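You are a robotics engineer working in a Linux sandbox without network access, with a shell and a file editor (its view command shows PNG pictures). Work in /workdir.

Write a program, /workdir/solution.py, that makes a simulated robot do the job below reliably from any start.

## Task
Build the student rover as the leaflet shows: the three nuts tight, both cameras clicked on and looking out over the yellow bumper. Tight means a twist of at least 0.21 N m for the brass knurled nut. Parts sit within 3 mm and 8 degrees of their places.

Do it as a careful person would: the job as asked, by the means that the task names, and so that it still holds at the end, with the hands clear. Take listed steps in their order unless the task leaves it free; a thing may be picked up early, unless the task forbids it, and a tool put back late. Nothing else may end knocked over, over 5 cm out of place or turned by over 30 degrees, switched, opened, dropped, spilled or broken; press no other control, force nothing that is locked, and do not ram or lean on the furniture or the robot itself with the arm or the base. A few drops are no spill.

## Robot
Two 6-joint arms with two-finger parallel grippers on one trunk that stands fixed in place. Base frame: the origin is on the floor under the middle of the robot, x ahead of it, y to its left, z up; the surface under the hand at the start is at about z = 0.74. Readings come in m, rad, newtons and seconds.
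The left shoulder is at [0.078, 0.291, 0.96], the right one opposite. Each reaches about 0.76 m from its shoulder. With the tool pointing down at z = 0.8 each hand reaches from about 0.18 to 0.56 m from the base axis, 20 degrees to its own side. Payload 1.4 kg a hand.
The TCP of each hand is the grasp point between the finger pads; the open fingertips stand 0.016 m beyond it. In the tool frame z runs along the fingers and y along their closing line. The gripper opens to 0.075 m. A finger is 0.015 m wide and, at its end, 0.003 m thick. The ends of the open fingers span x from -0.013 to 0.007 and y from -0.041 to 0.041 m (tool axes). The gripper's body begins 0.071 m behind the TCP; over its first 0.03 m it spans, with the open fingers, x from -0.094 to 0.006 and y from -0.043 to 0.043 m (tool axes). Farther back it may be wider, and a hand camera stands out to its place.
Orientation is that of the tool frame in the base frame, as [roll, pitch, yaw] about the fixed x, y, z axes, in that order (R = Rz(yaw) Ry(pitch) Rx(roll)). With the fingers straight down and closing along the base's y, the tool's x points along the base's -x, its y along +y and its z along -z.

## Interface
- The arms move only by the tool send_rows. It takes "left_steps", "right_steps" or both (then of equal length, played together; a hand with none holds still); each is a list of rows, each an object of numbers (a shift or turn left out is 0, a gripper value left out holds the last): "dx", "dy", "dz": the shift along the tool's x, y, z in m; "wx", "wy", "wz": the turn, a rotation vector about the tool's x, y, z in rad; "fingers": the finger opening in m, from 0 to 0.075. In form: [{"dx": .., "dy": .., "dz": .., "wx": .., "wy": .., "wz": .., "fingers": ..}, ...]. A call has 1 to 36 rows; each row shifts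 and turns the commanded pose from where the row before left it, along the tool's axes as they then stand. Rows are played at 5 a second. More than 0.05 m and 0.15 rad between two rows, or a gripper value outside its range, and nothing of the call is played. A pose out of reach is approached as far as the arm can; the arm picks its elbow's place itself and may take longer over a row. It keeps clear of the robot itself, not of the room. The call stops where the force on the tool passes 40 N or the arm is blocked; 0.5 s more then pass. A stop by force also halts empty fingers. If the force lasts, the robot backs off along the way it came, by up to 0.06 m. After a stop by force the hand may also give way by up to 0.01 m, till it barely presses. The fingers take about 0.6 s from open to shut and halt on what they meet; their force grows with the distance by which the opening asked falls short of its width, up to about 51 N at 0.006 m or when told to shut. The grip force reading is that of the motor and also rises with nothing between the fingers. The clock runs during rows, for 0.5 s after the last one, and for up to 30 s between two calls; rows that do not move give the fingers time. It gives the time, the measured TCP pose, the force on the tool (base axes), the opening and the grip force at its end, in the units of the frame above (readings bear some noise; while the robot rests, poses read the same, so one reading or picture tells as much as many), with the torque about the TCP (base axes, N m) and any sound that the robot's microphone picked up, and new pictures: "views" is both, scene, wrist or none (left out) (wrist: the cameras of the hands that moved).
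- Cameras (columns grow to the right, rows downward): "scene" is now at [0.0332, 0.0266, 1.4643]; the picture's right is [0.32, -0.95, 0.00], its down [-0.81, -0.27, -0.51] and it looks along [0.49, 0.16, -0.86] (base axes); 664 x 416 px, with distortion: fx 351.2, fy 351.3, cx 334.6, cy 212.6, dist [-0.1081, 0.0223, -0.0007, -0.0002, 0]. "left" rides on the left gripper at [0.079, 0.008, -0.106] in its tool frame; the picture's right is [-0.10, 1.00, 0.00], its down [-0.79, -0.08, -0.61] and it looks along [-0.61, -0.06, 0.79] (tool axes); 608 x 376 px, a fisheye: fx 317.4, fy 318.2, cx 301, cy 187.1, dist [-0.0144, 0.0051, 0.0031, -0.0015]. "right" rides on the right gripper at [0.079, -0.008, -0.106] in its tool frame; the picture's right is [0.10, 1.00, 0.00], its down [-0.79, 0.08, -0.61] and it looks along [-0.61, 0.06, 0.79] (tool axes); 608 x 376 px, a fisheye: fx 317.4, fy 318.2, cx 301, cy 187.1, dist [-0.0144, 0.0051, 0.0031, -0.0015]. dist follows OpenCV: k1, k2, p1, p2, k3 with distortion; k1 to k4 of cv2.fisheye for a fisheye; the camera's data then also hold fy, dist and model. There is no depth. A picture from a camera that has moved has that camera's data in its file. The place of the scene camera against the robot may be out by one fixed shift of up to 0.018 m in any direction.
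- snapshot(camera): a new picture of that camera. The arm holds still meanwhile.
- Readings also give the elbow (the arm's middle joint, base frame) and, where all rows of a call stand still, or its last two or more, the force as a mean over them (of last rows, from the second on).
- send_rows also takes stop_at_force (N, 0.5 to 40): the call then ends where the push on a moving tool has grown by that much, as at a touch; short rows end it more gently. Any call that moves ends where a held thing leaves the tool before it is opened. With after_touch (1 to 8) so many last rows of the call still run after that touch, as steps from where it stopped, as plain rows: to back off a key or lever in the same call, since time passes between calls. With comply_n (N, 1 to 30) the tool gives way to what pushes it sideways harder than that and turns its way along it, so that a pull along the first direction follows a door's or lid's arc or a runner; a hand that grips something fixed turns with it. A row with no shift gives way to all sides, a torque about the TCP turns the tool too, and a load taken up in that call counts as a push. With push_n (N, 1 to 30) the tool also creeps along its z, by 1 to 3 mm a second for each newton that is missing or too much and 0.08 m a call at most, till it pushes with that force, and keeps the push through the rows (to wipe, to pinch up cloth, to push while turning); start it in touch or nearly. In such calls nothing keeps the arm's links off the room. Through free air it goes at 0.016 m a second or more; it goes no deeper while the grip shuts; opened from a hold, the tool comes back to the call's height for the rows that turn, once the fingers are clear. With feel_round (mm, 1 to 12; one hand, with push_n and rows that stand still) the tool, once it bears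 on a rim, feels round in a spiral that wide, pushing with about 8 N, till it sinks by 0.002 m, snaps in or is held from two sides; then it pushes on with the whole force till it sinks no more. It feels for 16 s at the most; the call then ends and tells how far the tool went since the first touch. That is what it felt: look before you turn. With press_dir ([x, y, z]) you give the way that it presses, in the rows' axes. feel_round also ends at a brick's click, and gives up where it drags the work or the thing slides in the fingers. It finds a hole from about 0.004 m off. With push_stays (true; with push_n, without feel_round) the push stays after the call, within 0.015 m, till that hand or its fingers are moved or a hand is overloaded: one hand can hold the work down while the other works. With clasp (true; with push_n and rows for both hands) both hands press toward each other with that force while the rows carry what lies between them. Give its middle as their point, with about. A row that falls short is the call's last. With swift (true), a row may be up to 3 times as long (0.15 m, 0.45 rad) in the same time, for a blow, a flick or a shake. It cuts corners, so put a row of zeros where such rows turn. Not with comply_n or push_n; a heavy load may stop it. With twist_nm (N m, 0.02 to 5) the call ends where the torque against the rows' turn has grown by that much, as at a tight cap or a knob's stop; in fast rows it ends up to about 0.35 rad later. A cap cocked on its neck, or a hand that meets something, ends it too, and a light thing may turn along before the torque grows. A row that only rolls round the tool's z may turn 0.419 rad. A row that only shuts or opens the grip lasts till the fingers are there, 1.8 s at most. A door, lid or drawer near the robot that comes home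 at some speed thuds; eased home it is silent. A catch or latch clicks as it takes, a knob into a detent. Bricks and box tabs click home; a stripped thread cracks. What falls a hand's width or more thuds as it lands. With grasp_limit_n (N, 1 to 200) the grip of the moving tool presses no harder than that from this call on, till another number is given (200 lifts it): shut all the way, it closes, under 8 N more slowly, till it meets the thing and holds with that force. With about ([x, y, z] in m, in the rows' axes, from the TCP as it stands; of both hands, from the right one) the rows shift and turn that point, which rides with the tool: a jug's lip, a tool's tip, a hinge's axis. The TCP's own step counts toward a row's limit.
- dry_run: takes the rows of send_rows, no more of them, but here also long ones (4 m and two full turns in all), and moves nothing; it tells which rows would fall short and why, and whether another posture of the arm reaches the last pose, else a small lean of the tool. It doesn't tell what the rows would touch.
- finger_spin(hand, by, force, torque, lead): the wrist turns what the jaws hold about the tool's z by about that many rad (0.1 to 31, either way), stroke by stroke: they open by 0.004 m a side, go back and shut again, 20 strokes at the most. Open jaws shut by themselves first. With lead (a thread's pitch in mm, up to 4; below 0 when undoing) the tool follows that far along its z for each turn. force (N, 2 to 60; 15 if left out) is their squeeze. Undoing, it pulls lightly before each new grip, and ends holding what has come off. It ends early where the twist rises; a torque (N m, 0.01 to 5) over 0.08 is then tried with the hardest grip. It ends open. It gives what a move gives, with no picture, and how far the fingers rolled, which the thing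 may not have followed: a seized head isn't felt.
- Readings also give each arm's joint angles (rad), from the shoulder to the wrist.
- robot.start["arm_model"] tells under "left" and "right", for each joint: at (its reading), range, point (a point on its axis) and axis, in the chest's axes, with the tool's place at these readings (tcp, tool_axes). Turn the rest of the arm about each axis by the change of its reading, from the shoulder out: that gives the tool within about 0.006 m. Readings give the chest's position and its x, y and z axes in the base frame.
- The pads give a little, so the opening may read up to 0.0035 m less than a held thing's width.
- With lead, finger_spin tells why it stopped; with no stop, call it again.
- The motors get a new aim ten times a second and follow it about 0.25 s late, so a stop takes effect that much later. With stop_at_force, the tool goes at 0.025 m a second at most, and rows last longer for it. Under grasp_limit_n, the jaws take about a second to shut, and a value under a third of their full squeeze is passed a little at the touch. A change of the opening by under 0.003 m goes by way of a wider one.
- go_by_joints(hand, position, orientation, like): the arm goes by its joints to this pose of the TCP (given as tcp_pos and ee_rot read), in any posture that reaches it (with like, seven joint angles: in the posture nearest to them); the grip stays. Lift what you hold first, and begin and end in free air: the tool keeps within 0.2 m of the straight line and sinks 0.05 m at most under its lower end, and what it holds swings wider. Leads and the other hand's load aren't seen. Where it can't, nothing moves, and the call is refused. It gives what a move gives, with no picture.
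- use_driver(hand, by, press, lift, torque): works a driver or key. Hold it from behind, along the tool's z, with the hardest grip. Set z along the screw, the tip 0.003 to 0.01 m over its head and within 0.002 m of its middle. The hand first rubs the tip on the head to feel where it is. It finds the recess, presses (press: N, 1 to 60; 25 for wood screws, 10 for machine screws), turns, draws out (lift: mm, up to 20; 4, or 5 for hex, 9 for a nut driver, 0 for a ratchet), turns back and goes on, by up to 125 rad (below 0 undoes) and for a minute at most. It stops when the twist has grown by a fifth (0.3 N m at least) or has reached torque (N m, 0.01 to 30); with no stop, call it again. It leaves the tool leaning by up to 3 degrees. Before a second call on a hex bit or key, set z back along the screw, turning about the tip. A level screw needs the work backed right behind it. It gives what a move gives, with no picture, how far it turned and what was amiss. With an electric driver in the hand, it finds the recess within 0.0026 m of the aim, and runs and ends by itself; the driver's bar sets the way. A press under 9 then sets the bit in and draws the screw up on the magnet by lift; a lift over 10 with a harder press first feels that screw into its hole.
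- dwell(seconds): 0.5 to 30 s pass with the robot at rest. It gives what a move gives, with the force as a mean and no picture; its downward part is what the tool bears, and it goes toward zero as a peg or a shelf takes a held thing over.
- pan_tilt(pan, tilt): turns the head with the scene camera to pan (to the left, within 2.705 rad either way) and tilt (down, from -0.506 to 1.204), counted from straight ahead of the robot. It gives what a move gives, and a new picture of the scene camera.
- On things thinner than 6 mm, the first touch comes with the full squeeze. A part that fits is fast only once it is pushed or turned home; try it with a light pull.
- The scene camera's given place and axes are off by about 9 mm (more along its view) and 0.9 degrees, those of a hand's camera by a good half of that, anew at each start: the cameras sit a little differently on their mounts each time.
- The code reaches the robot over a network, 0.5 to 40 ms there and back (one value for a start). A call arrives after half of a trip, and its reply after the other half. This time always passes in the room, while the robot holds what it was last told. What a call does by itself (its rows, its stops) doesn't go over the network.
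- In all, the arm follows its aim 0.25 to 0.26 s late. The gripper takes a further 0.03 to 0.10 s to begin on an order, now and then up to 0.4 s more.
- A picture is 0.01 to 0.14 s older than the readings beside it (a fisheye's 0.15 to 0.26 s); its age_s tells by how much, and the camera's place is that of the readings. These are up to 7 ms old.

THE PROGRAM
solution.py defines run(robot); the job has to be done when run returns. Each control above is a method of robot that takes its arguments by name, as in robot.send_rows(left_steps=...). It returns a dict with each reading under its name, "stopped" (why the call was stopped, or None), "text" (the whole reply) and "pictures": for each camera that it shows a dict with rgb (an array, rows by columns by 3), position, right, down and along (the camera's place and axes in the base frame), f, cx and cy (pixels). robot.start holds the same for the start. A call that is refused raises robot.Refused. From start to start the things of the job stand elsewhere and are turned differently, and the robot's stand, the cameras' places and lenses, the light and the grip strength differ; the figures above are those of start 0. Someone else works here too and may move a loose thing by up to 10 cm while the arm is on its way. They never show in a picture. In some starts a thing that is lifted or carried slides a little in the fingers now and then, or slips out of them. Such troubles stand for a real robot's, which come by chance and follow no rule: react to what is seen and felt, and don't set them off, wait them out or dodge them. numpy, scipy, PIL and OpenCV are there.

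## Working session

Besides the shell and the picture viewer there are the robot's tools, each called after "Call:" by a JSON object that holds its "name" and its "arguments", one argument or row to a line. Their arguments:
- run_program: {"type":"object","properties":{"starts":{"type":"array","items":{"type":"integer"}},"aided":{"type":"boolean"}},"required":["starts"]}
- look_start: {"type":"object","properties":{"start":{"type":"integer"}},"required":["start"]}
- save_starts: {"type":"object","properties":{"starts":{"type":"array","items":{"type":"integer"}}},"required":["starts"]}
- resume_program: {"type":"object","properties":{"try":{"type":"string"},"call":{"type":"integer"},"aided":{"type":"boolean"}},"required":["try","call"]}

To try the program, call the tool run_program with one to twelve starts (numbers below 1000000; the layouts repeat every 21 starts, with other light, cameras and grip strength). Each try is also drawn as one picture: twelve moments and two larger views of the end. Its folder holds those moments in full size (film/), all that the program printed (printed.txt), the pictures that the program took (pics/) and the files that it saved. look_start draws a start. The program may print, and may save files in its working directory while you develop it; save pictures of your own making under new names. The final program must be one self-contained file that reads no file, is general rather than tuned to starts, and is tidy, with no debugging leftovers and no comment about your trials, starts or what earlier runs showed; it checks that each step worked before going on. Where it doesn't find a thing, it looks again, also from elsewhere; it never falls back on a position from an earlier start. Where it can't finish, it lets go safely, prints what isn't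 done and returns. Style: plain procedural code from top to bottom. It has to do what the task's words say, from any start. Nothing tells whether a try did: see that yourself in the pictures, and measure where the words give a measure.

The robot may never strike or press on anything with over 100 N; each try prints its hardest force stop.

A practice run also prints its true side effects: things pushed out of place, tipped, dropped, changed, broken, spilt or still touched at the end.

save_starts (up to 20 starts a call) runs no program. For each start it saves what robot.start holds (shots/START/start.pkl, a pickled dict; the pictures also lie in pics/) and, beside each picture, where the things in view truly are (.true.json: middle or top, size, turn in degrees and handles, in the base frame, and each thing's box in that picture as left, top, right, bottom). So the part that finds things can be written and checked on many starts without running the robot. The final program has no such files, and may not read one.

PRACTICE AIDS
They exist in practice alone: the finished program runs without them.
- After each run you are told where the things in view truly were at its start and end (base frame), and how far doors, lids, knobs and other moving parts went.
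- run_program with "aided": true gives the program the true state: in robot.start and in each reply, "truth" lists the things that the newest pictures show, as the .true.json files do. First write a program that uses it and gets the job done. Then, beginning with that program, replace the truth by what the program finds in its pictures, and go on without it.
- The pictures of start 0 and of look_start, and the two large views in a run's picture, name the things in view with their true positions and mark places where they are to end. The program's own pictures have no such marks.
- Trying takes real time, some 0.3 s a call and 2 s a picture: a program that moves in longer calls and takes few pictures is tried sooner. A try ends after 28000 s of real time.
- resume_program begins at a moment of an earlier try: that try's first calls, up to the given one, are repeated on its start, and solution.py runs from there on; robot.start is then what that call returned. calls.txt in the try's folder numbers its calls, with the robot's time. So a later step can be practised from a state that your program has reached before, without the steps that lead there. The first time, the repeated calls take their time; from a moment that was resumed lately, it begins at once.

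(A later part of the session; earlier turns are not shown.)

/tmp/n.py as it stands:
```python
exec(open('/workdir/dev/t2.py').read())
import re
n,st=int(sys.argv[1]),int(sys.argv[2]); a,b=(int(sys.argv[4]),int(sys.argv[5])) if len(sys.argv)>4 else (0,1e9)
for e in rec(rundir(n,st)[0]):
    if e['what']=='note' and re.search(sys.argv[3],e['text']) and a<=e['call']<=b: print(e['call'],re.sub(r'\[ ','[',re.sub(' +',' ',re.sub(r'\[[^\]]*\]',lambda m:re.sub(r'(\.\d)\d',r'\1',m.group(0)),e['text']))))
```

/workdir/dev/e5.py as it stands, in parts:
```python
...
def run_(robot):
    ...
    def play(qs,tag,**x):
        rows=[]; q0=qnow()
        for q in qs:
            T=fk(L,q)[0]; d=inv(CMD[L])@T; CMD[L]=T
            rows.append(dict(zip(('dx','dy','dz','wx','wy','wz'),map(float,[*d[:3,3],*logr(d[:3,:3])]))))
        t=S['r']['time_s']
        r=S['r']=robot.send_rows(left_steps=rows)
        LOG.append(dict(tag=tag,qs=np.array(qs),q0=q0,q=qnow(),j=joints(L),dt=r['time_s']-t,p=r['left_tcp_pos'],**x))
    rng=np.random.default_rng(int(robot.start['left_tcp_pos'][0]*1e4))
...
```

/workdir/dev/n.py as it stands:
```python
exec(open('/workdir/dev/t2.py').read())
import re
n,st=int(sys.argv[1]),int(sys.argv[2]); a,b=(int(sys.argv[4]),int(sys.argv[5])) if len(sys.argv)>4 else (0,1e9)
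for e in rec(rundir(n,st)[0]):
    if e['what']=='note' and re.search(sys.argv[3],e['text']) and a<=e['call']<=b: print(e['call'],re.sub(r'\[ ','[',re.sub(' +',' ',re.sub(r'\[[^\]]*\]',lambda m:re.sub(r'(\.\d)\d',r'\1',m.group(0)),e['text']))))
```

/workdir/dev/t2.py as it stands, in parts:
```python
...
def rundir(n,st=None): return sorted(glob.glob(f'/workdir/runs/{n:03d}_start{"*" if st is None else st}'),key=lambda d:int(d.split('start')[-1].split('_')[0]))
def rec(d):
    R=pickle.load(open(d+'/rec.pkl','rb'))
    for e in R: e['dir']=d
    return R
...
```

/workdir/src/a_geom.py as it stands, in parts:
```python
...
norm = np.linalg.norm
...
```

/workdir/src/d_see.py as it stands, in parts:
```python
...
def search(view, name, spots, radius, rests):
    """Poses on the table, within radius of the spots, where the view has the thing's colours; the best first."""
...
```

```bash
cd /workdir; cat > dev/r.py <<'E'
# r.py run regex [width]: notes over all starts of a run
import sys; sys.argv[0]='n.py'
exec(open('/workdir/dev/t2.py').read())
import re
for d in rundir(int(sys.argv[1])):
    print('==',d.split('start')[-1])
    for e in rec(d):
        if e['what']=='note' and re.search(sys.argv[2],e['text']): print(e['call'],re.sub(r'\[ ','[',re.sub(' +',' ',re.sub(r'\[[^\]]*\]',lambda m:re.sub(r'(\.\d)\d',r'\1',m.group(0)),e['text']))).replace("'",'').replace('; the commanded pose is now the measured one','')[:int((sys.argv+[170])[3])])
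E
python3 dev/r.py 18 'WIDE|TROUBLE|CRASH|DROP|REFOUND|bring|CHECK end'
```

```text
== 18
224 TROUBLE plywood deck the left arm stopped: stopped in row 7 (left hand): the held thing left the tool [insert, travel, g, steer, play, check_stop]
225 DROPPED plywood deck [352.5 456.1 915.3] [-128.5 249.0 80.3]
233 REFOUND plywood deck [-18.8 3.2 -175.3 -3.3 5.7 -15.2]
403 bring computer right 2.74 10.0 [0.4 -0.0] 0.0
855 TROUBLE nut#2 the left arm stopped: stopped in row 3 (left hand): the held thing left the tool [insert, travel, g, steer, play, check_stop]
856 DROPPED nut#1 [299.4 -76.3 796.4] [-148.1 -211.0 -105.5]
863 REFOUND base [22.8 22.2 -0.0 -0.0 -0.0 648.6]
863 CRASH [(recover, 1414), (take_stock, 1028)] Trouble(the nut was not found)
863 CHECK end cpu 113 real 3561
== 23
142 bring battery#0 left 3.55 5.0 [0.4 0.0] 0.0
761 WIDE left [-2.4 4.9 -0.1 -8.1 -2.3 -11.2]
891 TROUBLE black camera the black camera is not as it was seen before [fetch, pick]
1155 CHECK end cpu 154 real 4059
== 24
1120 TROUBLE white camera the left arm cannot reach [0.4 0.2 1.0] [push_home, slide, line]
1181 CHECK end cpu 150 real 4755
== 25
195 WIDE grip#left [0.9 0.1 8.3 -2.4 -61.3 1.6]
633 WIDE left [6.3 -0.8 4.2 1.9 13.0 7.5]
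1159 CHECK end cpu 148 real 4129
== 26
161 bring battery#1 left 4.33 15.0 [0.4 0.0] -60.0
373 bring computer right 2.91 15.0 [0.4 0.0] 30.0
632 TROUBLE nut#0 the left arm cannot reach [0.5 0.2 0.9] [tighten, slide, line]
632 CRASH [(install, 1389), (tighten, 1378), (slide, 752), (line, 747)] Trouble(the left arm cannot reach [0.5 0.2 0.9])
632 CHECK end cpu 102 real 1921
== 28
136 bring battery#0 left 3.34 0.0 [0.4 0.0] 30.0
227 TROUBLE plywood deck the plywood deck is not as it was seen before [fetch, pick]
235 REFOUND plywood deck [-8.4 66.0 -0. 0.0 -0.0 -19.9]
415 bring computer right 2.52 15.0 [0.4 0.0] 30.0
534 WIDE grip#left [2.1 0.0 7.2 8.5 -16.0 -3.6]
773 WIDE nut#1 [0.9 -0.9 -6.8 8.8 -3.6 2.6]
782 WIDE nut#1 [0.9 -0.8 -7.7 7.9 -5.7 -10.4]
791 WIDE nut#1 [0.7 -0.4 -8.2 9.5 2.3 2.1 ]
800 WIDE nut#1 [0.8 -0.6 -8.1 10.6 -1.7 -21.4]
809 WIDE nut#1 [0.7 -0.4 -8.2 13.3 3.8 -39.7]
818 WIDE nut#1 [1.0 -0.8 -7.7 8.4 -6.3 -3.0]
895 TROUBLE nut#2 the nut did not go in [insert]
908 TROUBLE nut#2 the nut is not as it was seen before [fetch, pick]
917 TROUBLE nut#2 the nut is not as it was seen before [fetch, pick]
917 CRASH [(install, 1383), (fetch, 1244), (pick, 1163)] Trouble(the nut is not as it was seen before)
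917 CHECK end cpu 123 real 3267
== 30
249 bring plywood deck left 4.2 15.0 [0.3 0.4] 60.0
1021 WIDE grip#left [3.2 0.6 -4.1 -14.1 61.3 12.6]
1141 WIDE crossbar [11.9 -1. 0.0 -5.8 -16.1 -1.5]
1236 CHECK end cpu 160 real 4816
== 31
502 TROUBLE top deck the top deck is not as it was seen before [fetch, pick]
510 REFOUND top deck [-54.5 47.1 -0. -0.0 0.0 3.0]
510 REFOUND nut#2 [-13.9 19.1 0. 0. -0. -1.3 ]
584 WIDE nut#0 [-1.0 0.0 7.3 1.9 -6.5 -16.6]
934 TROUBLE nut#2 the left arm stopped: out of reach [tighten, g, steer, play, check_stop]
936 CRASH [(recover, 1413), (g, 1443), (steer, 723), (play, 696), (check_stop, 679)] Trouble(the left arm stopped: out of reach)
936 CHECK end cpu 109 real 3623
```

```bash
cd /workdir; python3 dev/n.py 18 23 'face black' ; python3 dev/n.py 18 23 'PLAN|ENGAGE|PRESS|PULL|SEATED|STOP|sweep|press stop|stroke 1[2-9]' 480 1200 | cut -c1-210; python3 -c "
import cv2;a=cv2.imread('runs/018_start23/film.png');print(a.shape);cv2.imwrite('/tmp/m.png',a[-a.shape[0]*2//5:])"
```

```text
12 face black camera 0.0 0.0
15 face black camera 0.0 0.0
18 face black camera 0.0 0.0
21 face black camera 0.0 0.0
26 face black camera 13.55 11.91
29 face black camera 0.0 0.0
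32 face black camera 21.53 25.02
888 face black camera 54.73 55.54
891 face black camera 58.92 64.52
902 face black camera 53.75 52.46
905 face black camera 57.33 56.42
480 PLAN nut#0 1.91 25.0 27.0 -38.99 -9.82
525 ENGAGE nut#0 [0.1 0.3 -0.6] [-0.9, 0.6, 8.0]
528 PULL [-0.0 0.4 7.2] [-12.0, -1.1, -4.2]
528 sweep 50 70
604 stroke 12 [0.3 -0.4 2.2] 0.54 [-1.1 0.9 -1.2 -6.8 3.4 -1.0]
610 stroke 13 [0.2 -0.3 1.7] 0.56 [-0.1 1.4 -1.3 -6.6 0.2 2.9]
616 stroke 14 [0.0 -0.2 1.4] 0.56 [-1.4 0.7 -1.2 -1.5 3.3 0.6]
622 stroke 15 [-0.2 0.0 1.0] 0.57 [0.0 1.0 0.2 -0.2 3.7 5.6]
629 stroke 16 [-0.3 0.1 0.6] 0.57 [1.2 0.7 0.1 -2.7 4.2 6.1]
636 stroke 17 [-0.4 0.3 0.2] 0.56 [0.6 -0.6 -0.6 2.0 8.9 2.7]
639 STOP stopped in row 23 (left hand): the torque grew by the amount asked; the commanded pose is now the measured one -109.19 [0.0, -0.0, 0.0] []
643 stroke 18 [-0.4 0.2 0.1] 0.57 [0.1 0.8 0.5 5.1 6.8 6.7]
645 STOP stopped in row 14 (left hand): the torque grew by the amount asked; the commanded pose is now the measured one -20.18 [0.1, -0.0, 0.0] []
648 PLAN nut#1 0.9 10.0 27.0 -39.42 0.24
677 ENGAGE nut#1 [0.2 0.1 -1.2] [3.4, -0.2, 11.5]
680 PULL [-0.5 -0.4 6.3] [-8.7, 0.4, -8.8]
680 sweep 110 110
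749 STOP stopped in row 4 (left hand): the torque grew by the amount asked; the commanded pose is now the measured one -1.69 [0.0, -0.2, -0.1] []
755 STOP stopped in row 4 (left hand): the torque grew by the amount asked; the commanded pose is now the measured one -0.73 [0.0, -0.2, -0.2] []
758 PLAN nut#2 1.32 15.0 27.0 -59.4 -19.46
781 ENGAGE nut#2 [-0.2 0.0 -0.5] [4.2, -1.5, 9.7]
784 PULL [-0.4 -0.1 6.9] [-10.8, 2.9, -5.0]
784 sweep 70 80
860 stroke 12 [-0.1 -0.1 1.4] 0.7 [2.5 -1.9 0.9 -7.0 -0.6 1.0]
866 stroke 13 [-0.1 -0.1 0.8] 0.71 [0.6 -1.6 -0.0 -5.7 4.0 -2.1]
874 stroke 14 [-0.1 -0.1 0.5] 0.71 [3.1 -3.7 1.0 -8.0 0.5 -2.1]
876 STOP stopped in row 4 (left hand): the torque grew by the amount asked; the commanded pose is now the measured one -2.9 [-0.1, -0.2, 0.0] []
880 stroke 15 [-0.1 -0.1 0.5] 0.7 [-1.0 -1.6 -2.4 -1.7 10.0 -0.6]
882 STOP stopped in row 4 (left hand): the torque grew by the amount asked; the commanded pose is now the measured one -1.73 [0.1, 0.0, -0.1] []
885 PLAN black camera 1.37 5.0 24.0 -84.41 -79.37
899 PLAN black camera 1.31 -5.0 24.0 -84.72 100.63
946 ENGAGE black camera [0.3 -1.6 -2.5] [2.0, -0.9, 2.9]
950 PRESS 10 [0.1 -1.0 0.7 ] [1.6, 0.3, 2.1] []
953 PRESS 16 [0.1 -0.7 0.5] [-1.8, 0.3, 0.2] []
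956 PRESS 22 [0.0 -0.5 0.1] [-1.8, 0.1, -0.2] []
959 PRESS 28 [-0.1 -0.3 0.0] [1.8, 0.4, 1.5] []
962 PRESS 34 [-0.1 -0.3 0.1 ] [1.1, 0.7, 0.8] []
965 PULL [-0.8 -2.2 6.4] [-0.5, 0.9, 0.3] []
971 SEATED black camera 0.46 [-0.0 -0.8 -5.6 ] [-0.1 1.3 -0.4]
973 PLAN mast#0 1.19 45.0 12.6 -39.6 -9.55
1006 ENGAGE mast#0 [1.0 -0.2 -12.1] [1.0, -0.3, 6.5]
1009 PRESS 10 [1.4 -0.4 -0.0] [4.1, -3.1, 1.6] []
1011 PRESS 20 [1.5 -0.4 0.1] [-0.2, 0.3, 1.9] []
1013 PULL [1.2 -0.4 0.4] [2.3, 0.4, 0.4] []
1018 SEATED mast#0 0.79 [0.8 0.0 -0.2] [0.2 0.8 -0.0]
1018 PLAN mast#1 1.69 55.0 12.6 -39.67 -0.06
1048 ENGAGE mast#1 [0.2 -0.1 -9.6] [0.1, -0.1, 1.9]
1051 PRESS 10 [0.9 0.1 0.2] [-2.5, -0.2, -1.5] []
1053 PRESS 20 [0.7 0.1 0.3] [-0.5, -0.3, 0.0] []
1055 PULL [0.7 -0.4 1.7] [0.4, -0.4, 1.4] []
1060 SEATED mast#1 0.79 [0.6 0.1 0.2 ] [0.1 1.0 -0.0]
1060 PLAN crossbar 3.07 30.0 8.0 -50.42 -19.63
1088 ENGAGE crossbar [3.2 -0.6 -10.8] [7.8, -0.9, 5.2]
1092 PRESS 10 [2.3 -0.4 0.8] [2.0, -1.0, 0.7] []
1095 PRESS 20 [2.1 -0.3 0.9] [-7.4, -0.5, -4.8] []
1100 SEATED crossbar 0.79 [1.1 -0.3 0.7] [0.0 -0.1 0.0]
1102 PLAN white camera 1.77 25.0 44.0 2.97 10.46
1132 ENGAGE white camera [0.9 -0.2 -5. ] [7.8, -1.4, 4.9]
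1136 PRESS 10 [1.0 0.0 -0.3] [1.6, 0.4, 0.6] ['heard: snap']
1139 PRESS 16 [1.0 0.0 -0.3] [4.9, -0.9, 4.5] ['heard: snap']
1142 PRESS 22 [0.9 0.0 -0.2] [-7.6, 1.1, -5.3] ['heard: snap']
1145 PRESS 28 [1.1 0.1 -0.4] [-1.0, 0.8, -1.4] ['heard: snap']
1148 PRESS 34 [1.0 0.1 -0.3] [-3.9, -0.2, -1.4] ['heard: snap']
1153 SEATED white camera 0.74 [0.1 0.0 0.3] [0.1 -1.0 0.4]
(1000, 1280, 3)
```

View /tmp/m.png

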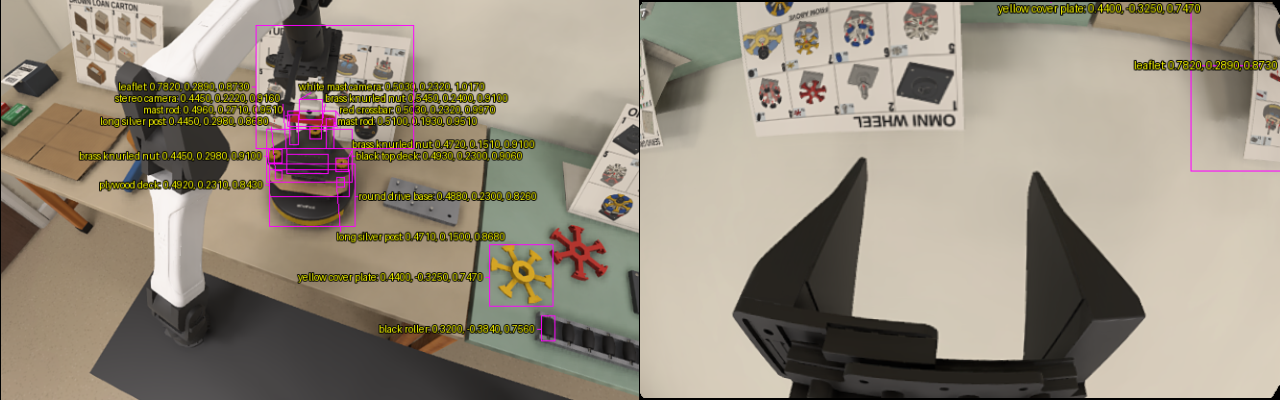

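```bash
cd /workdir; cat > dev/nut.py <<'E'
import sys; sys.argv[0]='n.py'
exec(open('/workdir/dev/t2.py').read())
import re
n,st,a,b=map(int,sys.argv[1:5]); tr=None; last=0
for e in rec(rundir(n,st)[0]):
    if e['what']=='truth': tr=e['truth']
    if e['what']=='call' and 'left_tcp_pos' in e['reply']: p=np.array(e['reply']['left_tcp_pos'])
    if e['what']=='note' and a<=e['call']<=b and re.search(sys.argv[5],e['text']):
        N=sorted([t for t in tr if 'nut' in t['name']],key=lambda t:norm(t['centre']-p)); B=[t for t in tr if 'base' in t['name']]
        s=re.sub(r'\[ ','[',re.sub(' +',' ',re.sub(r'\[[^\]]*\]',lambda m:re.sub(r'(\.\d)\d',r'\1',m.group(0)),e['text']))); s=re.sub(r'\(left.*one','',s)
        print(e['call'],s[:90],'| N',N and (N[0]['centre'],round((last-N[0]['yaw'])%360)),'B',B and (B[0]['centre'][:2],B[0]['yaw'])); last=N[0]['yaw'] if N else 0
E
python3 dev/nut.py 18 18 690 855 'PLAN|ENG|PULL|sweep|stroke|STOP'; echo; python3 dev/nut.py 18 28 670 900 'PLAN|ENG|PULL|sweep|stroke|STOP';echo;  python3 dev/nut.py 18 31 780 936 'PLAN|gripped|ENG|PULL|sweep|stroke [0-3] |STOP'
```

```text
698 ENGAGE nut#1 [0.7 -0.8 -0.5] [-1.6, -0.8, 9.9] | N ([0.539, 0.206, 0.91], 188) B ([0.481, 0.209], -93.0)
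701 PULL [0.4 -1.1 6.7] [-3.1, 0.6, -9.7] | N ([0.539, 0.206, 0.91], 0) B ([0.481, 0.209], -93.0)
701 sweep 110 110 | N ([0.539, 0.206, 0.91], 0) B ([0.481, 0.209], -93.0)
705 stroke 0 [-0.0 -0.1 5.9 ] 0.29 [-1.6 -0.6 0.4 -7.9 -1.6 -3.9] | N ([0.539, 0.206, 0.91], 0) B ([0.481, 0.209], -93.0)
711 stroke 1 [0.0 -0.0 5.2] 0.28 [0.7 0.2 -0.2 -3.1 -0.3 1.4] | N ([0.539, 0.206, 0.91], 0) B ([0.481, 0.209], -93.0)
717 stroke 2 [-0.0 -0.1 4.4] 0.31 [-0.0 0.2 -0.2 -0.9 -1.4 3.1] | N ([0.539, 0.206, 0.91], 0) B ([0.481, 0.209], -93.0)
723 stroke 3 [0.0 -0.0 3.7] 0.28 [1.0 -1.3 0.6 -5.8 -7.0 -0.5] | N ([0.539, 0.206, 0.91], 0) B ([0.481, 0.209], -93.0)
729 stroke 4 [-0.0 -0.1 2.9] 0.28 [0.4 -0.1 1.0 -4.0 -7.3 2.4 ] | N ([0.539, 0.206, 0.91], 0) B ([0.481, 0.209], -93.0)
735 stroke 5 [0.0 -0.0 2.1] 0.29 [0.1 -0.9 0.7 -6.8 -6.4 -4.6 ] | N ([0.539, 0.206, 0.91], 0) B ([0.481, 0.209], -93.0)
741 stroke 6 [-0.0 -0.1 1.4] 0.31 [0.1 -0.2 1.7 -6.5 -5.6 -1.7] | N ([0.539, 0.206, 0.91], 0) B ([0.481, 0.209], -93.0)
747 stroke 7 [0.0 -0.1 0.8] 0.32 [-0.7 -1.6 2.0 -10.8 -5.1 0.5] | N ([0.539, 0.206, 0.91], 0) B ([0.481, 0.209], -93.0)
756 stroke 8 [-0.0 -0.1 0. ] 0.3 [-1.6 -1.1 0.2 -9.4 -3.1 0.7] | N ([0.539, 0.206, 0.91], 0) B ([0.481, 0.209], -93.0)
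765 stroke 9 [-0.0 -0.1 -0.6] 0.29 [-0.8 -5.5 -1.2 -18.8 -11.4 -1.6] | N ([0.539, 0.206, 0.91], 0) B ([0.481, 0.209], -93.0)
774 stroke 10 [0.2 -0.1 -1.4] 0.1 [-10.4 -9. -3.3 -26.3 18.3 -9.5] | N ([0.553, 0.265, 0.91], 322) B ([0.505, 0.232], -56.0)
776 STOP stopped in row 24  -43.98 [0.0, 0.0, -0.0] [] | N ([0.553, 0.265, 0.91], 0) B ([0.505, 0.232], -56.0)
780 stroke 11 [0.0 -0.1 -1.1] 0.08 [-13.3 4.7 -0.0 14.5 60.7 -1.4 ] | N ([0.553, 0.265, 0.91], 0) B ([0.505, 0.232], -56.0)
789 stroke 12 [0.2 -0.0 -1.1] 0.12 [-3.7 11.1 0.3 35.1 16.8 32.7] | N ([0.553, 0.265, 0.91], 0) B ([0.505, 0.233], -56.0)
798 stroke 13 [0.0 -0.0 -0.8 ] 0.11 [-4.5 11.6 0.4 37.2 20.5 26.4] | N ([0.553, 0.265, 0.91], 0) B ([0.505, 0.232], -56.0)
807 stroke 14 [0.0 -0.0 -1.0] 0.11 [-3.5 11.7 -0.5 33.0 20.1 19.8] | N ([0.553, 0.265, 0.91], 0) B ([0.505, 0.232], -56.0)
816 stroke 15 [-0.0 -0.1 -0.9] 0.12 [-4.2 12. -0.6 34.8 24.8 20.7] | N ([0.553, 0.265, 0.91], 0) B ([0.505, 0.232], -56.0)
825 stroke 16 [0.1 -0.0 -1.0] 0.12 [-5.6 12.2 -1.3 37.6 23.0 24.6] | N ([0.553, 0.265, 0.91], 0) B ([0.505, 0.232], -56.0)
834 stroke 17 [0.0 -0.0 -0.9] 0.12 [-4.7 12.1 -0.9 36.1 22.0 15.4] | N ([0.553, 0.265, 0.91], 359) B ([0.505, 0.232], -56.0)
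840 PLAN nut#2 0.96 10.0 27.0 -50.22 -12.92 | N ([0.553, 0.265, 0.91], 0) B ([0.505, 0.232], -56.0)

673 ENGAGE nut#1 [0.3 -0.5 0.4] [1.2, -0.1, 9.6] | N ([0.339, 0.069, 0.748], 199) B ([0.461, 0.236], -85.0)
676 PULL [0.8 -0.4 7.8] [2.6, -0.4, -6.0] | N ([0.339, 0.069, 0.748], 0) B ([0.461, 0.236], -85.0)
676 sweep 110 100 | N ([0.339, 0.069, 0.748], 0) B ([0.461, 0.236], -85.0)
680 stroke 0 [0.2 -0.1 6.2] 0.39 [-3.2 -1.0 2.2 -11.1 -0.0 -12.9] | N ([0.339, 0.069, 0.748], 0) B ([0.461, 0.236], -85.0)
686 stroke 1 [0.2 0. 5.2] 0.39 [-1.7 -0.0 -0.1 -6.1 -0.1 -4.9] | N ([0.339, 0.069, 0.748], 0) B ([0.461, 0.236], -85.0)
692 stroke 2 [0.2 -0.0 4.4] 0.42 [-0.6 -0.2 1.2 -3.5 -2.8 -4.9] | N ([0.339, 0.069, 0.748], 0) B ([0.461, 0.236], -85.0)
698 stroke 3 [0.2 0.0 3.7] 0.41 [-2.0 -0.6 1.3 -2.3 2.8 -7.4] | N ([0.339, 0.069, 0.748], 0) B ([0.461, 0.236], -85.0)
704 stroke 4 [0.2 -0.0 3.0] 0.4 [-2.0 -0.4 1.2 0.1 1.0 -8.6] | N ([0.339, 0.069, 0.748], 0) B ([0.461, 0.236], -85.0)
710 stroke 5 [0.2 -0.0 2.3] 0.36 [-2.2 -0.2 0.9 -4.6 -0.4 -9.7] | N ([0.339, 0.069, 0.748], 0) B ([0.461, 0.236], -85.0)
716 stroke 6 [0.1 -0.0 1.4] 0.41 [-1.9 -0.2 2.4 -0.3 -1.5 -3.0] | N ([0.339, 0.069, 0.748], 0) B ([0.461, 0.236], -85.0)
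722 stroke 7 [0.1 -0.0 1.0] 0.44 [-1.3 -0.8 2.4 -5.4 -7.1 -6.2] | N ([0.339, 0.069, 0.748], 0) B ([0.461, 0.236], -85.0)
731 stroke 8 [0.2 -0.0 0.2 ] 0.41 [-4.4 0.5 3.6 2.9 -5.1 -2.3] | N ([0.339, 0.069, 0.748], 0) B ([0.461, 0.236], -85.0)
740 stroke 9 [0.3 -0.0 -0.6] 0.39 [-4.8 2.9 5.2 0.6 -7.1 -3.0] | N ([0.339, 0.069, 0.748], 0) B ([0.461, 0.236], -85.0)
749 stroke 10 [0.3 -0.0 -1.1] 0.42 [-1.8 2.6 8.0 -4.6 -12.2 -7.7] | N ([0.339, 0.069, 0.748], 0) B ([0.461, 0.236], -85.0)
751 STOP stopped in row 28  -49.86 [-0.0, -0.0, -0.0] [] | N ([0.339, 0.069, 0.748], 0) B ([0.461, 0.236], -85.0)
755 stroke 11 [0.3 -0.2 -0.8] 0.48 [4.9 22.6 6.8 71.8 -27.2 42.7] | N ([0.339, 0.069, 0.748], 0) B ([0.461, 0.236], -85.0)
764 stroke 12 [0.2 -0.1 -0.6] 0.55 [20.9 -12.0 8.7 -37.3 -83.5 11.9] | N ([0.339, 0.069, 0.748], 0) B ([0.461, 0.236], -85.0)
773 stroke 13 [0.8 -0.9 0.2] 0.56 [-1.7 -0.3 14.6 -11.1 24. 4.7] | N ([0.339, 0.069, 0.748], 0) B ([0.461, 0.236], -85.0)
782 stroke 14 [0.8 -0.9 0.2] 0.6 [-0.8 -1.7 18.3 -13.5 15.9 24.5] | N ([0.339, 0.069, 0.748], 0) B ([0.461, 0.236], -85.0)
791 stroke 15 [0.6 -0.5 -0.2] 0.61 [-0.0 1.4 22.6 -18.2 15.4 5.5] | N ([0.339, 0.069, 0.748], 0) B ([0.461, 0.236], -85.0)
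800 stroke 16 [0.7 -0.6 -0.1] 0.6 [-2.5 -0.4 22.1 -18.5 18.7 30.5] | N ([0.339, 0.069, 0.748], 0) B ([0.461, 0.236], -85.0)
809 stroke 17 [0.7 -0.4 -0.3] 0.6 [-4.4 -0.4 25.3 -29.7 9.2 47.2 ] | N ([0.339, 0.069, 0.748], 0) B ([0.461, 0.236], -85.0)
818 stroke 18 [0.9 -0.9 0.3 ] 0.58 [-5.7 0.7 19.1 -16.7 30.6 5.7] | N ([0.339, 0.069, 0.748], 0) B ([0.461, 0.236], -85.0)
824 PLAN nut#2 0.97 10.0 27.0 -39.83 -23.78 | N ([0.339, 0.069, 0.748], 0) B ([0.461, 0.236], -85.0)
847 ENGAGE nut#2 [10.1 5.3 17.3 ] [-0.4, 0.1, 2.7] | N ([0.446, 0.165, 0.935], 5) B ([0.461, 0.236], -85.0)
850 PULL [5.1 -7.4 18.1] [-3.2, 1.7, -3.4] | N ([0.442, 0.152, 0.928], 80) B ([0.461, 0.236], -85.0)
871 ENGAGE nut#2 [9.8 5.6 19.4] [1.7, -0.9, 3.0] | N ([0.446, 0.165, 0.938], 279) B ([0.461, 0.236], -85.0)
875 PULL [3.4 -6.0 22.0] [-4.2, 0.4, -3.9] | N ([0.441, 0.154, 0.932], 80) B ([0.461, 0.236], -85.0)
890 ENGAGE nut#2 [10.3 5.6 21.8] [0.2, -0.6, 2.3] | N ([0.447, 0.165, 0.941], 281) B ([0.461, 0.236], -85.0)
894 PULL [4.8 -7.0 24.0] [-4.2, 1.7, -3.2] | N ([0.442, 0.152, 0.935], 80) B ([0.461, 0.236], -85.0)

815 STOP stopped in row 13  -163.21 [-0.0, 0.0, -0.0] [] | N ([0.438, 0.273, 0.91], 96) B ([0.463, 0.196], -94.0)
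888 PLAN nut#2 1.37 15.0 27.0 -10.11 -23.58 | N ([0.438, 0.273, 0.91], 152) B ([0.463, 0.196], -94.0)
901 gripped 26.2 58.3 0.64 [0.1 -0.0 0.5 1.7 -8.3 16.1] | N ([0.363, -0.075, 0.748], 291) B ([0.463, 0.196], -94.0)
928 ENGAGE nut#2 [-22.1 18.5 -6.0] [5.5, -2.3, 12.4] | N ([0.407, 0.141, 0.912], 14) B ([0.463, 0.196], -94.0)
931 PULL [-5.1 18.1 1.0] [-4.0, 1.3, -2.8] | N ([0.423, 0.14, 0.912], 89) B ([0.463, 0.196], -94.0)
931 sweep 10 110 | N ([0.423, 0.14, 0.912], 0) B ([0.463, 0.196], -94.0)
```

```bash
cd /workdir && wc -l src/* && cat src/a_geom.py src/b_arm.py
```

```text
   85 src/a_geom.py
   60 src/b_arm.py
  150 src/c_shape.py
  334 src/d_see.py
  236 src/e_move.py
  164 src/f_look.py
  109 src/g_plan.py
  276 src/h_work.py
 1414 total
"""Builds the student rover as its leaflet shows.

The head camera finds the parts. The hand cameras measure them by fitting models of their edges, which also
calibrates the arms. Each part is then picked, lined up over its place by sight, put in and checked.
"""
import itertools
from math import acos, asin, atan2, cos, degrees, hypot, pi, radians, sin

import cv2
import numpy as np
from scipy.linalg import block_diag
from scipy.optimize import least_squares
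from scipy.spatial import ConvexHull, cKDTree
from scipy.spatial.transform import Rotation

MM = 0.001
TABLE = 0.74
HANDS = ('left', 'right')
norm = np.linalg.norm


class Trouble(Exception):
    """A step did not work."""


# ---------------------------------------------------------------- poses

def pose(R=None, p=(0, 0, 0)):
    T = np.eye(4)
    if R is not None:
        T[:3, :3] = R
    T[:3, 3] = p
    return T


def inv(T):
    return pose(T[:3, :3].T, -T[:3, :3].T @ T[:3, 3])


def carry(T, points):
    return np.asarray(points, float) @ T[:3, :3].T + T[:3, 3]


def shift(x=0, y=0, z=0):
    """A shift in mm."""
    return pose(None, (x * MM, y * MM, z * MM))


def turn(x=0, y=0, z=0):
    """A turn by a rotation vector in degrees."""
    return untwist((0, 0, 0, radians(x), radians(y), radians(z)))


def twist(T):
    return np.concatenate([T[:3, 3], Rotation.from_matrix(T[:3, :3]).as_rotvec()])


def untwist(x):
    return pose(cv2.Rodrigues(np.array(x[3:], float))[0], x[:3])


def gap(A, B):
    """Shift and turn that lead from pose A to pose B, in the base's axes."""
    return twist(pose(B[:3, :3] @ A[:3, :3].T, B[:3, 3] - A[:3, 3]))


def moved(T, x):
    return pose(untwist(x)[:3, :3] @ T[:3, :3], T[:3, 3] + x[:3])


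def heading(T):
    return degrees(atan2(T[1, 0], T[0, 0]))


def lean(T):
    return degrees(acos(min(1, T[2, 2])))


def standing(x, y, yaw=0, z=TABLE):
    return pose(turn(z=yaw)[:3, :3], (x, y, z))


def pointing(yaw=0, pitch=0):
    """The tool pointing down, then swung forward by pitch toward the heading yaw."""
    return turn(z=yaw) @ turn(y=180 - pitch)


# ---------------------------------------------------------------- arm model

FOOT = {'left': np.array([.06, .3, .96]), 'right': np.array([.06, -.3, .96])}
LINKS = np.array([(0, 0, 0), (.02, 0, 0), (0, 0, .264), (-.06, 0, .245), (0, 0, .074), (0, 0, 0), (.044, 0, .1662)])
AXES = np.eye(3)[[2, 1, 1, 1, 0, 2]]
LOW, HIGH = np.array([-2.5, -1.53, .3, -1.53, -1.53, -2.05]), np.array([2.5, 2.05, 3.05, 1.53, 1.53, 2.05])
SAG = np.array([0, .9, 0, 13, 13, 0]) * 1e-3  # rad per N m of the arm's own weight
STIFFNESS = np.array([80, 80, 80, 10, 10, 10])  # N m per rad by which a command leads its joint
BIAS = {hand: np.zeros(9) for hand in HANDS}  # offsets of the six joints, and of the arm's foot


def links(hand, q):
    """The tool's pose, and the place and axis of each joint."""
    R, p, places, axes = np.eye(3), FOOT[hand], [], []
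    for link, axis, angle in zip(LINKS, AXES, q):
        p = p + R @ link
        places.append(p)
        axes.append(R @ axis)
        R = R @ cv2.Rodrigues(axis * angle)[0]
    return pose(R, p + R @ LINKS[6]), np.array(places), np.array(axes)


def solve(hand, T):
    """Joint angles that put the read tool at T; the elbow is stretched if T is too far."""
    x, y, z = T[:3, 3] - T[:3, :3] @ LINKS[6] - FOOT[hand]
    swing = atan2(y, x)
    R = np.array([[cos(swing), sin(swing), 0], [-sin(swing), cos(swing), 0], [0, 0, 1]]) @ T[:3, :3]
    pitch = atan2(R[0, 2], R[2, 2]) % (2 * pi)
    out, up = hypot(x, y) - LINKS[1, 0] - LINKS[4, 2] * sin(pitch), z - LINKS[4, 2] * cos(pitch)
    a, b, crank = LINKS[2, 2], hypot(*LINKS[3]), atan2(-LINKS[3, 0], LINKS[3, 2])
    bend = acos(max(-1, min(1, (out * out + up * up - a * a - b * b) / (2 * a * b))))
    shoulder = atan2(out, up) - atan2(b * sin(bend), a + b * cos(bend))
    return np.array([swing, shoulder, bend + crank, pitch - shoulder - bend - crank,
                     -asin(max(-1, min(1, R[1, 2]))), atan2(R[1, 0], R[1, 1])])


def leeway(q):
    """How far the joints are from their ends; below zero, the pose is out of reach."""
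    return min((q - LOW).min(), (HIGH - q).min())


def weight_torque(hand, q):
    T, places, axes = links(hand, q)
    middles = np.array([places[1:3].mean(0), places[2:4].mean(0), places[4], carry(T, (-.03, 0, -.1))])
    borne = (np.arange(6)[:, None] <= (1, 2, 3, 5)) * np.array([9.8, 9.8, 4.9, 8.8])
    lever = borne @ middles - borne.sum(1)[:, None] * places
    return axes[:, 1] * lever[:, 0] - axes[:, 0] * lever[:, 1]


def tool_at(hand, q):
    """Where the tool truly is at these joint readings."""
    return pose(None, BIAS[hand][6:]) @ links(hand, q + BIAS[hand][:6] + SAG * weight_torque(hand, q))[0]


def joints_for(hand, T, exact=True):
    """The joint readings at which the tool truly is at T."""
    q = solve(hand, pose(None, -BIAS[hand][6:]) @ T) - BIAS[hand][:6]
    return q - SAG * weight_torque(hand, q - SAG * weight_torque(hand, q)) if exact else q
```

```bash
cd /workdir && cat src/c_shape.py
```

```text
# ---------------------------------------------------------------- shapes, in mm
# A part's origin is the middle of its underside; lenses, ports and bumper face its -x.

DARK, LIGHT, ANY = (-.58, -.58, -.58), (.58, .58, .58), (0, 0, 0)
BLUE, GREY, RED, YELLOW = (-.72, 0, .69), (-.85, -.2, .5), (.6, -.65, -.45), (.5, .2, -.85)
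BEIGE, BLACK, SLATE, SILVER, BRASS = (148, 133, 108), (42, 40, 38), (62, 62, 62), (150, 146, 138), (150, 103, 26)
RODS = ((58, 0), (-30, 75), (-30, -75))
ROUND = ('nut', 'short post', 'long post', 'mast')


def circle(r, x=0, y=0, n=32):
    a = np.arange(n) * 2 * pi / n
    return np.c_[x + r * np.cos(a), y + r * np.sin(a)]


def oblong(a, b, x=0, y=0, r=0):
    """Outline of an a by b rectangle with corners of radius r."""
    return np.array([(x + sx * (a / 2 - r) + r * cos(t), y + sy * (b / 2 - r) + r * sin(t))
                     for k, (sx, sy) in enumerate(((1, 1), (-1, 1), (-1, -1), (1, -1)))
                     for t in (k + np.linspace(0, 1, 6 if r else 1)) * pi / 2])


def level(outline, z):
    return np.c_[outline, np.full(len(outline), float(z))]


def front(outline, x):
    return level(outline, x)[::-1, [2, 0, 1]]


def prism(outline, z0, z1):
    return np.vstack([level(outline, z0), level(outline, z1)])


def turned(profile, x=0, y=0, n=32):
    return np.vstack([level(circle(r, x, y, n), z) for r, z in profile])


def rounded_box(a, b, z0, z1, r):
    steps = [(r * (1 - cos(t)), r * (1 - sin(t))) for t in np.linspace(0, pi / 2, 4)]
    return np.vstack([prism(oblong(a - 2 * i, b - 2 * i, r=r - i), z0 + k, z1 - k) for i, k in steps])


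def solid(points, colour=BLACK, tone=ANY, weight=1.0):
    """A convex body. Its outline counts with this weight; tone tells how its inside differs from the outside."""
    hull = ConvexHull(np.asarray(points, float) * MM)
    points = hull.points[hull.vertices]
    middle = (points.min(0) + points.max(0)) / 2
    planes = hull.equations[np.unique(hull.equations.round(5), axis=0, return_index=True)[1]]
    return dict(points=points, planes=planes, middle=middle, radius=norm(points - middle, axis=1).max(),
                facets=hull.points[hull.simplices], colour=colour, tone=tone, weight=weight)


def patch(points, colour=BLACK, tone=DARK, weight=1.0):
    """A patch on a surface, given counter-clockwise as seen from outside."""
    return dict(points=np.asarray(points, float) * MM, colour=colour, tone=tone, weight=weight)


def tray(a, b, x, y, z0, z1, tone=LIGHT):
    """Four chamfered walls round an a by b floor."""
    rings = np.array([level(oblong(a + 2 * out, b + 2 * out, x, y), z)
                      for out, z in ((2.95, z1), (1.25, z1), (.2, z1 - 1.8), (0, z0), (3, z0))])
    return [solid(np.vstack(rings[:, [i - 1, i]]), SLATE, weight=0) for i in range(4)] + [
        patch(rings[0], None, tone), patch(rings[1], None, -np.array(tone), .5), patch(rings[2], None, DARK, .5)]


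def deck(colour, tone):
    half = [(74.3, 31.8), (1.9, 94), (-41.5, 94), (-65.4, 61.6)]
    plate = solid(prism(np.array(half + [(x, -y) for x, y in half]), 0, 6), colour, tone)
    return [plate] + [patch(level(circle(4.9, x, y), 6), None, ANY) for x, y in RODS]


def part_models():
    angles = np.radians(np.linspace(128, 232, 30))
    bumper = np.c_[np.cos(angles), np.sin(angles)] * 110.7
    base = [solid(turned([(106, 4), (109.6, 8), (109.6, 51.8), (106.1, 55)], n=96), BLACK, DARK, .5),
            patch(np.vstack([level(bumper, 21.8), level(bumper[::-1], 45)]), (135, 100, 20), (.75, .55, -.35))]
    base += tray(66.8, 34.8, -12, 32, 55, 66.1) + tray(66.8, 34.8, -12, -32, 55, 66.1)
    base += [solid(turned([(3.9, 55), (3.9, 169.5), (3.2, 171)], x, y), SLATE, weight=.5) for x, y in RODS]
    ply = deck((182, 142, 96), ANY) + tray(48.8, 74.8, -7.8, 0, 6, 17, ANY)
    ply += [patch(level(oblong(54.8, 80.8, -7.8), 6), None), patch(level(oblong(48.8, 74.8, -7.8), 6), None, LIGHT)]
    top = deck((58, 55, 48), DARK) + tray(24.8, 88.8, -43.9, 0, 6, 12.4)
    for y in (40, -40):
        top += [solid(prism(circle(10, 14, y), 6, 20), SLATE, weight=0),
                patch(level(circle(10, 14, y), 20), None, LIGHT), patch(level(circle(4.45, 14, y), 20))]
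    computer = [solid(rounded_box(48, 74, 0, 28, 3.3), SILVER)]
    computer += [patch(level(oblong(32, 3.2, 0, 6.5 * i), 28), (90, 87, 80), weight=.5) for i in range(-4, 5)]
    computer += [patch(front(oblong(13, 7, 6 + 16.7 * i, 19), -24)) for i in (-1, 0, 1)]
    crossbar = [solid(prism(oblong(20, 104, r=10), 0, 13.5), (155, 42, 35), RED),
                solid(turned([(3.5, 13.5), (4, 20), (3.4, 22), (1.6, 23.6)]), SILVER, weight=.3)]
    crossbar += [patch(level(circle(4.55, 0, y), 13.5)) for y in (40, -40)]
    stereo = [solid(rounded_box(23.8, 88, 0, 26, 3), BLACK, DARK)]
    for y, outer, inner in ((-30.1, 7.15, 4.95), (0, 4.7, 3.1), (30.1, 7.15, 4.95)):
        stereo += [patch(front(circle(outer, y, 15.7), -11.9), SLATE, LIGHT), patch(front(circle(inner, y, 15.7), -11.9))]
    return {
        'base': base, 'plywood deck': ply, 'top deck': top, 'computer': computer, 'crossbar': crossbar,
        'battery': [solid(rounded_box(65.5, 33.6, 0, 30, 3), (48, 98, 155), BLUE)],
        'nut': [solid(prism(circle(8), 0, 4), BRASS, weight=0), solid(prism(circle(13.37), 4, 16), BRASS, YELLOW),
                patch(level(circle(13.1), 16), None, LIGHT, .5), patch(level(circle(4.6), 16))],
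        'white camera': [solid(prism(circle(10.9), 0, 10), BLACK, DARK),
                         solid(rounded_box(26.2, 44.2, 9.9, 34.2, 6.4), (205, 198, 182)),
                         patch(front(circle(5.65, 0, 21.9), -13.1))],
        'black camera': stereo,
        'rack': [solid(prism(oblong(92.2, 194.3, r=6.3), 0, 14), (100, 98, 98), GREY)],
        'short post': [solid(prism(circle(7.9), 0, 40), (22, 22, 20), DARK), patch(level(circle(5.1), 40)),
                       patch(level(circle(7.9), 40), None, LIGHT, .5)],
        'long post': [solid(prism(circle(7.95), 0, 55), (128, 122, 114)), patch(level(circle(4.4), 55))],
        'mast': [solid(prism(circle(6.47), 12, 82), SILVER),
                 solid(turned([(3.2, 0), (4, 2), (4, 92), (3.2, 94)]), SILVER)]}


def finger_model(side):
    """One finger, in the tool's axes with the fingers shut."""
    outline = [(-33.4, 0, -23.5), (-6.15, 0, 16), (6.5, 0, 16), (6.5, 2.8, 16), (6.5, 7.65, -10.8), (6.5, 24.1, -50.2),
               (6.5, 24.1, -64)]
    sections = [level(np.array([(6.3, .6), (6.3, y), (x, y), (x, .6)]), z)
                for x, y, z in ((-6, 2.7, 16), (-25, 7.5, -11), (-47, 19, -38), (-70, 23.7, -50), (-94, 23.7, -66))]
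    pieces = [np.vstack(pair) for pair in zip(sections, sections[1:])] + [prism(oblong(100, 24, -44, 12), -66, -55)]
    return [patch(np.array(outline) * (1, side, 1))] + [solid(piece * (1, side, 1), weight=0) for piece in pieces]


def stalk_model(side):
    """A hand's camera and the bar that carries it."""
    bar = np.vstack([front(oblong(11, 11, y * side, z), x) for x, y, z in ((-15, 2, -120), (85, 8.5, -115))])
    return [solid(bar), solid(prism(oblong(28, 23, 85, 8.5 * side), -128, -99))]


MODEL = part_models()
MODEL.update({
    'finger+': finger_model(1), 'finger-': finger_model(-1),
    'palm': [solid(prism(oblong(100, 86, -44), -90, -62), weight=0),
             solid(prism(circle(29, -44, 0, 12), -195, -90), weight=0)],
    'left stalk': stalk_model(1), 'right stalk': stalk_model(-1)})


def skin(bodies, spacing):
    """Points all over the surface of the bodies."""
    points = []
    for a, b, c in np.vstack([body['facets'] for body in bodies if 'facets' in body]):
        a, b, c = min((a, b, c), (b, c, a), (c, a, b), key=lambda t: norm(t[1] - t[2]))
        across = np.linspace(b, c, 2 + int(1.5 * norm(c - b) / spacing))
        points.append(np.linspace(a, across, 2 + int(1.5 * norm(b - a) / spacing)).reshape(-1, 3))
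    points = np.vstack(points)
    points = points[np.argsort(-norm(points - points.mean(0), axis=1))]
    return points[np.unique((points / spacing).round() @ (1, 1e3, 1e6), return_index=True)[1]]


SKIN = {kind: skin(bodies, (7 if kind == 'palm' else 4) * MM) for kind, bodies in MODEL.items()}
```

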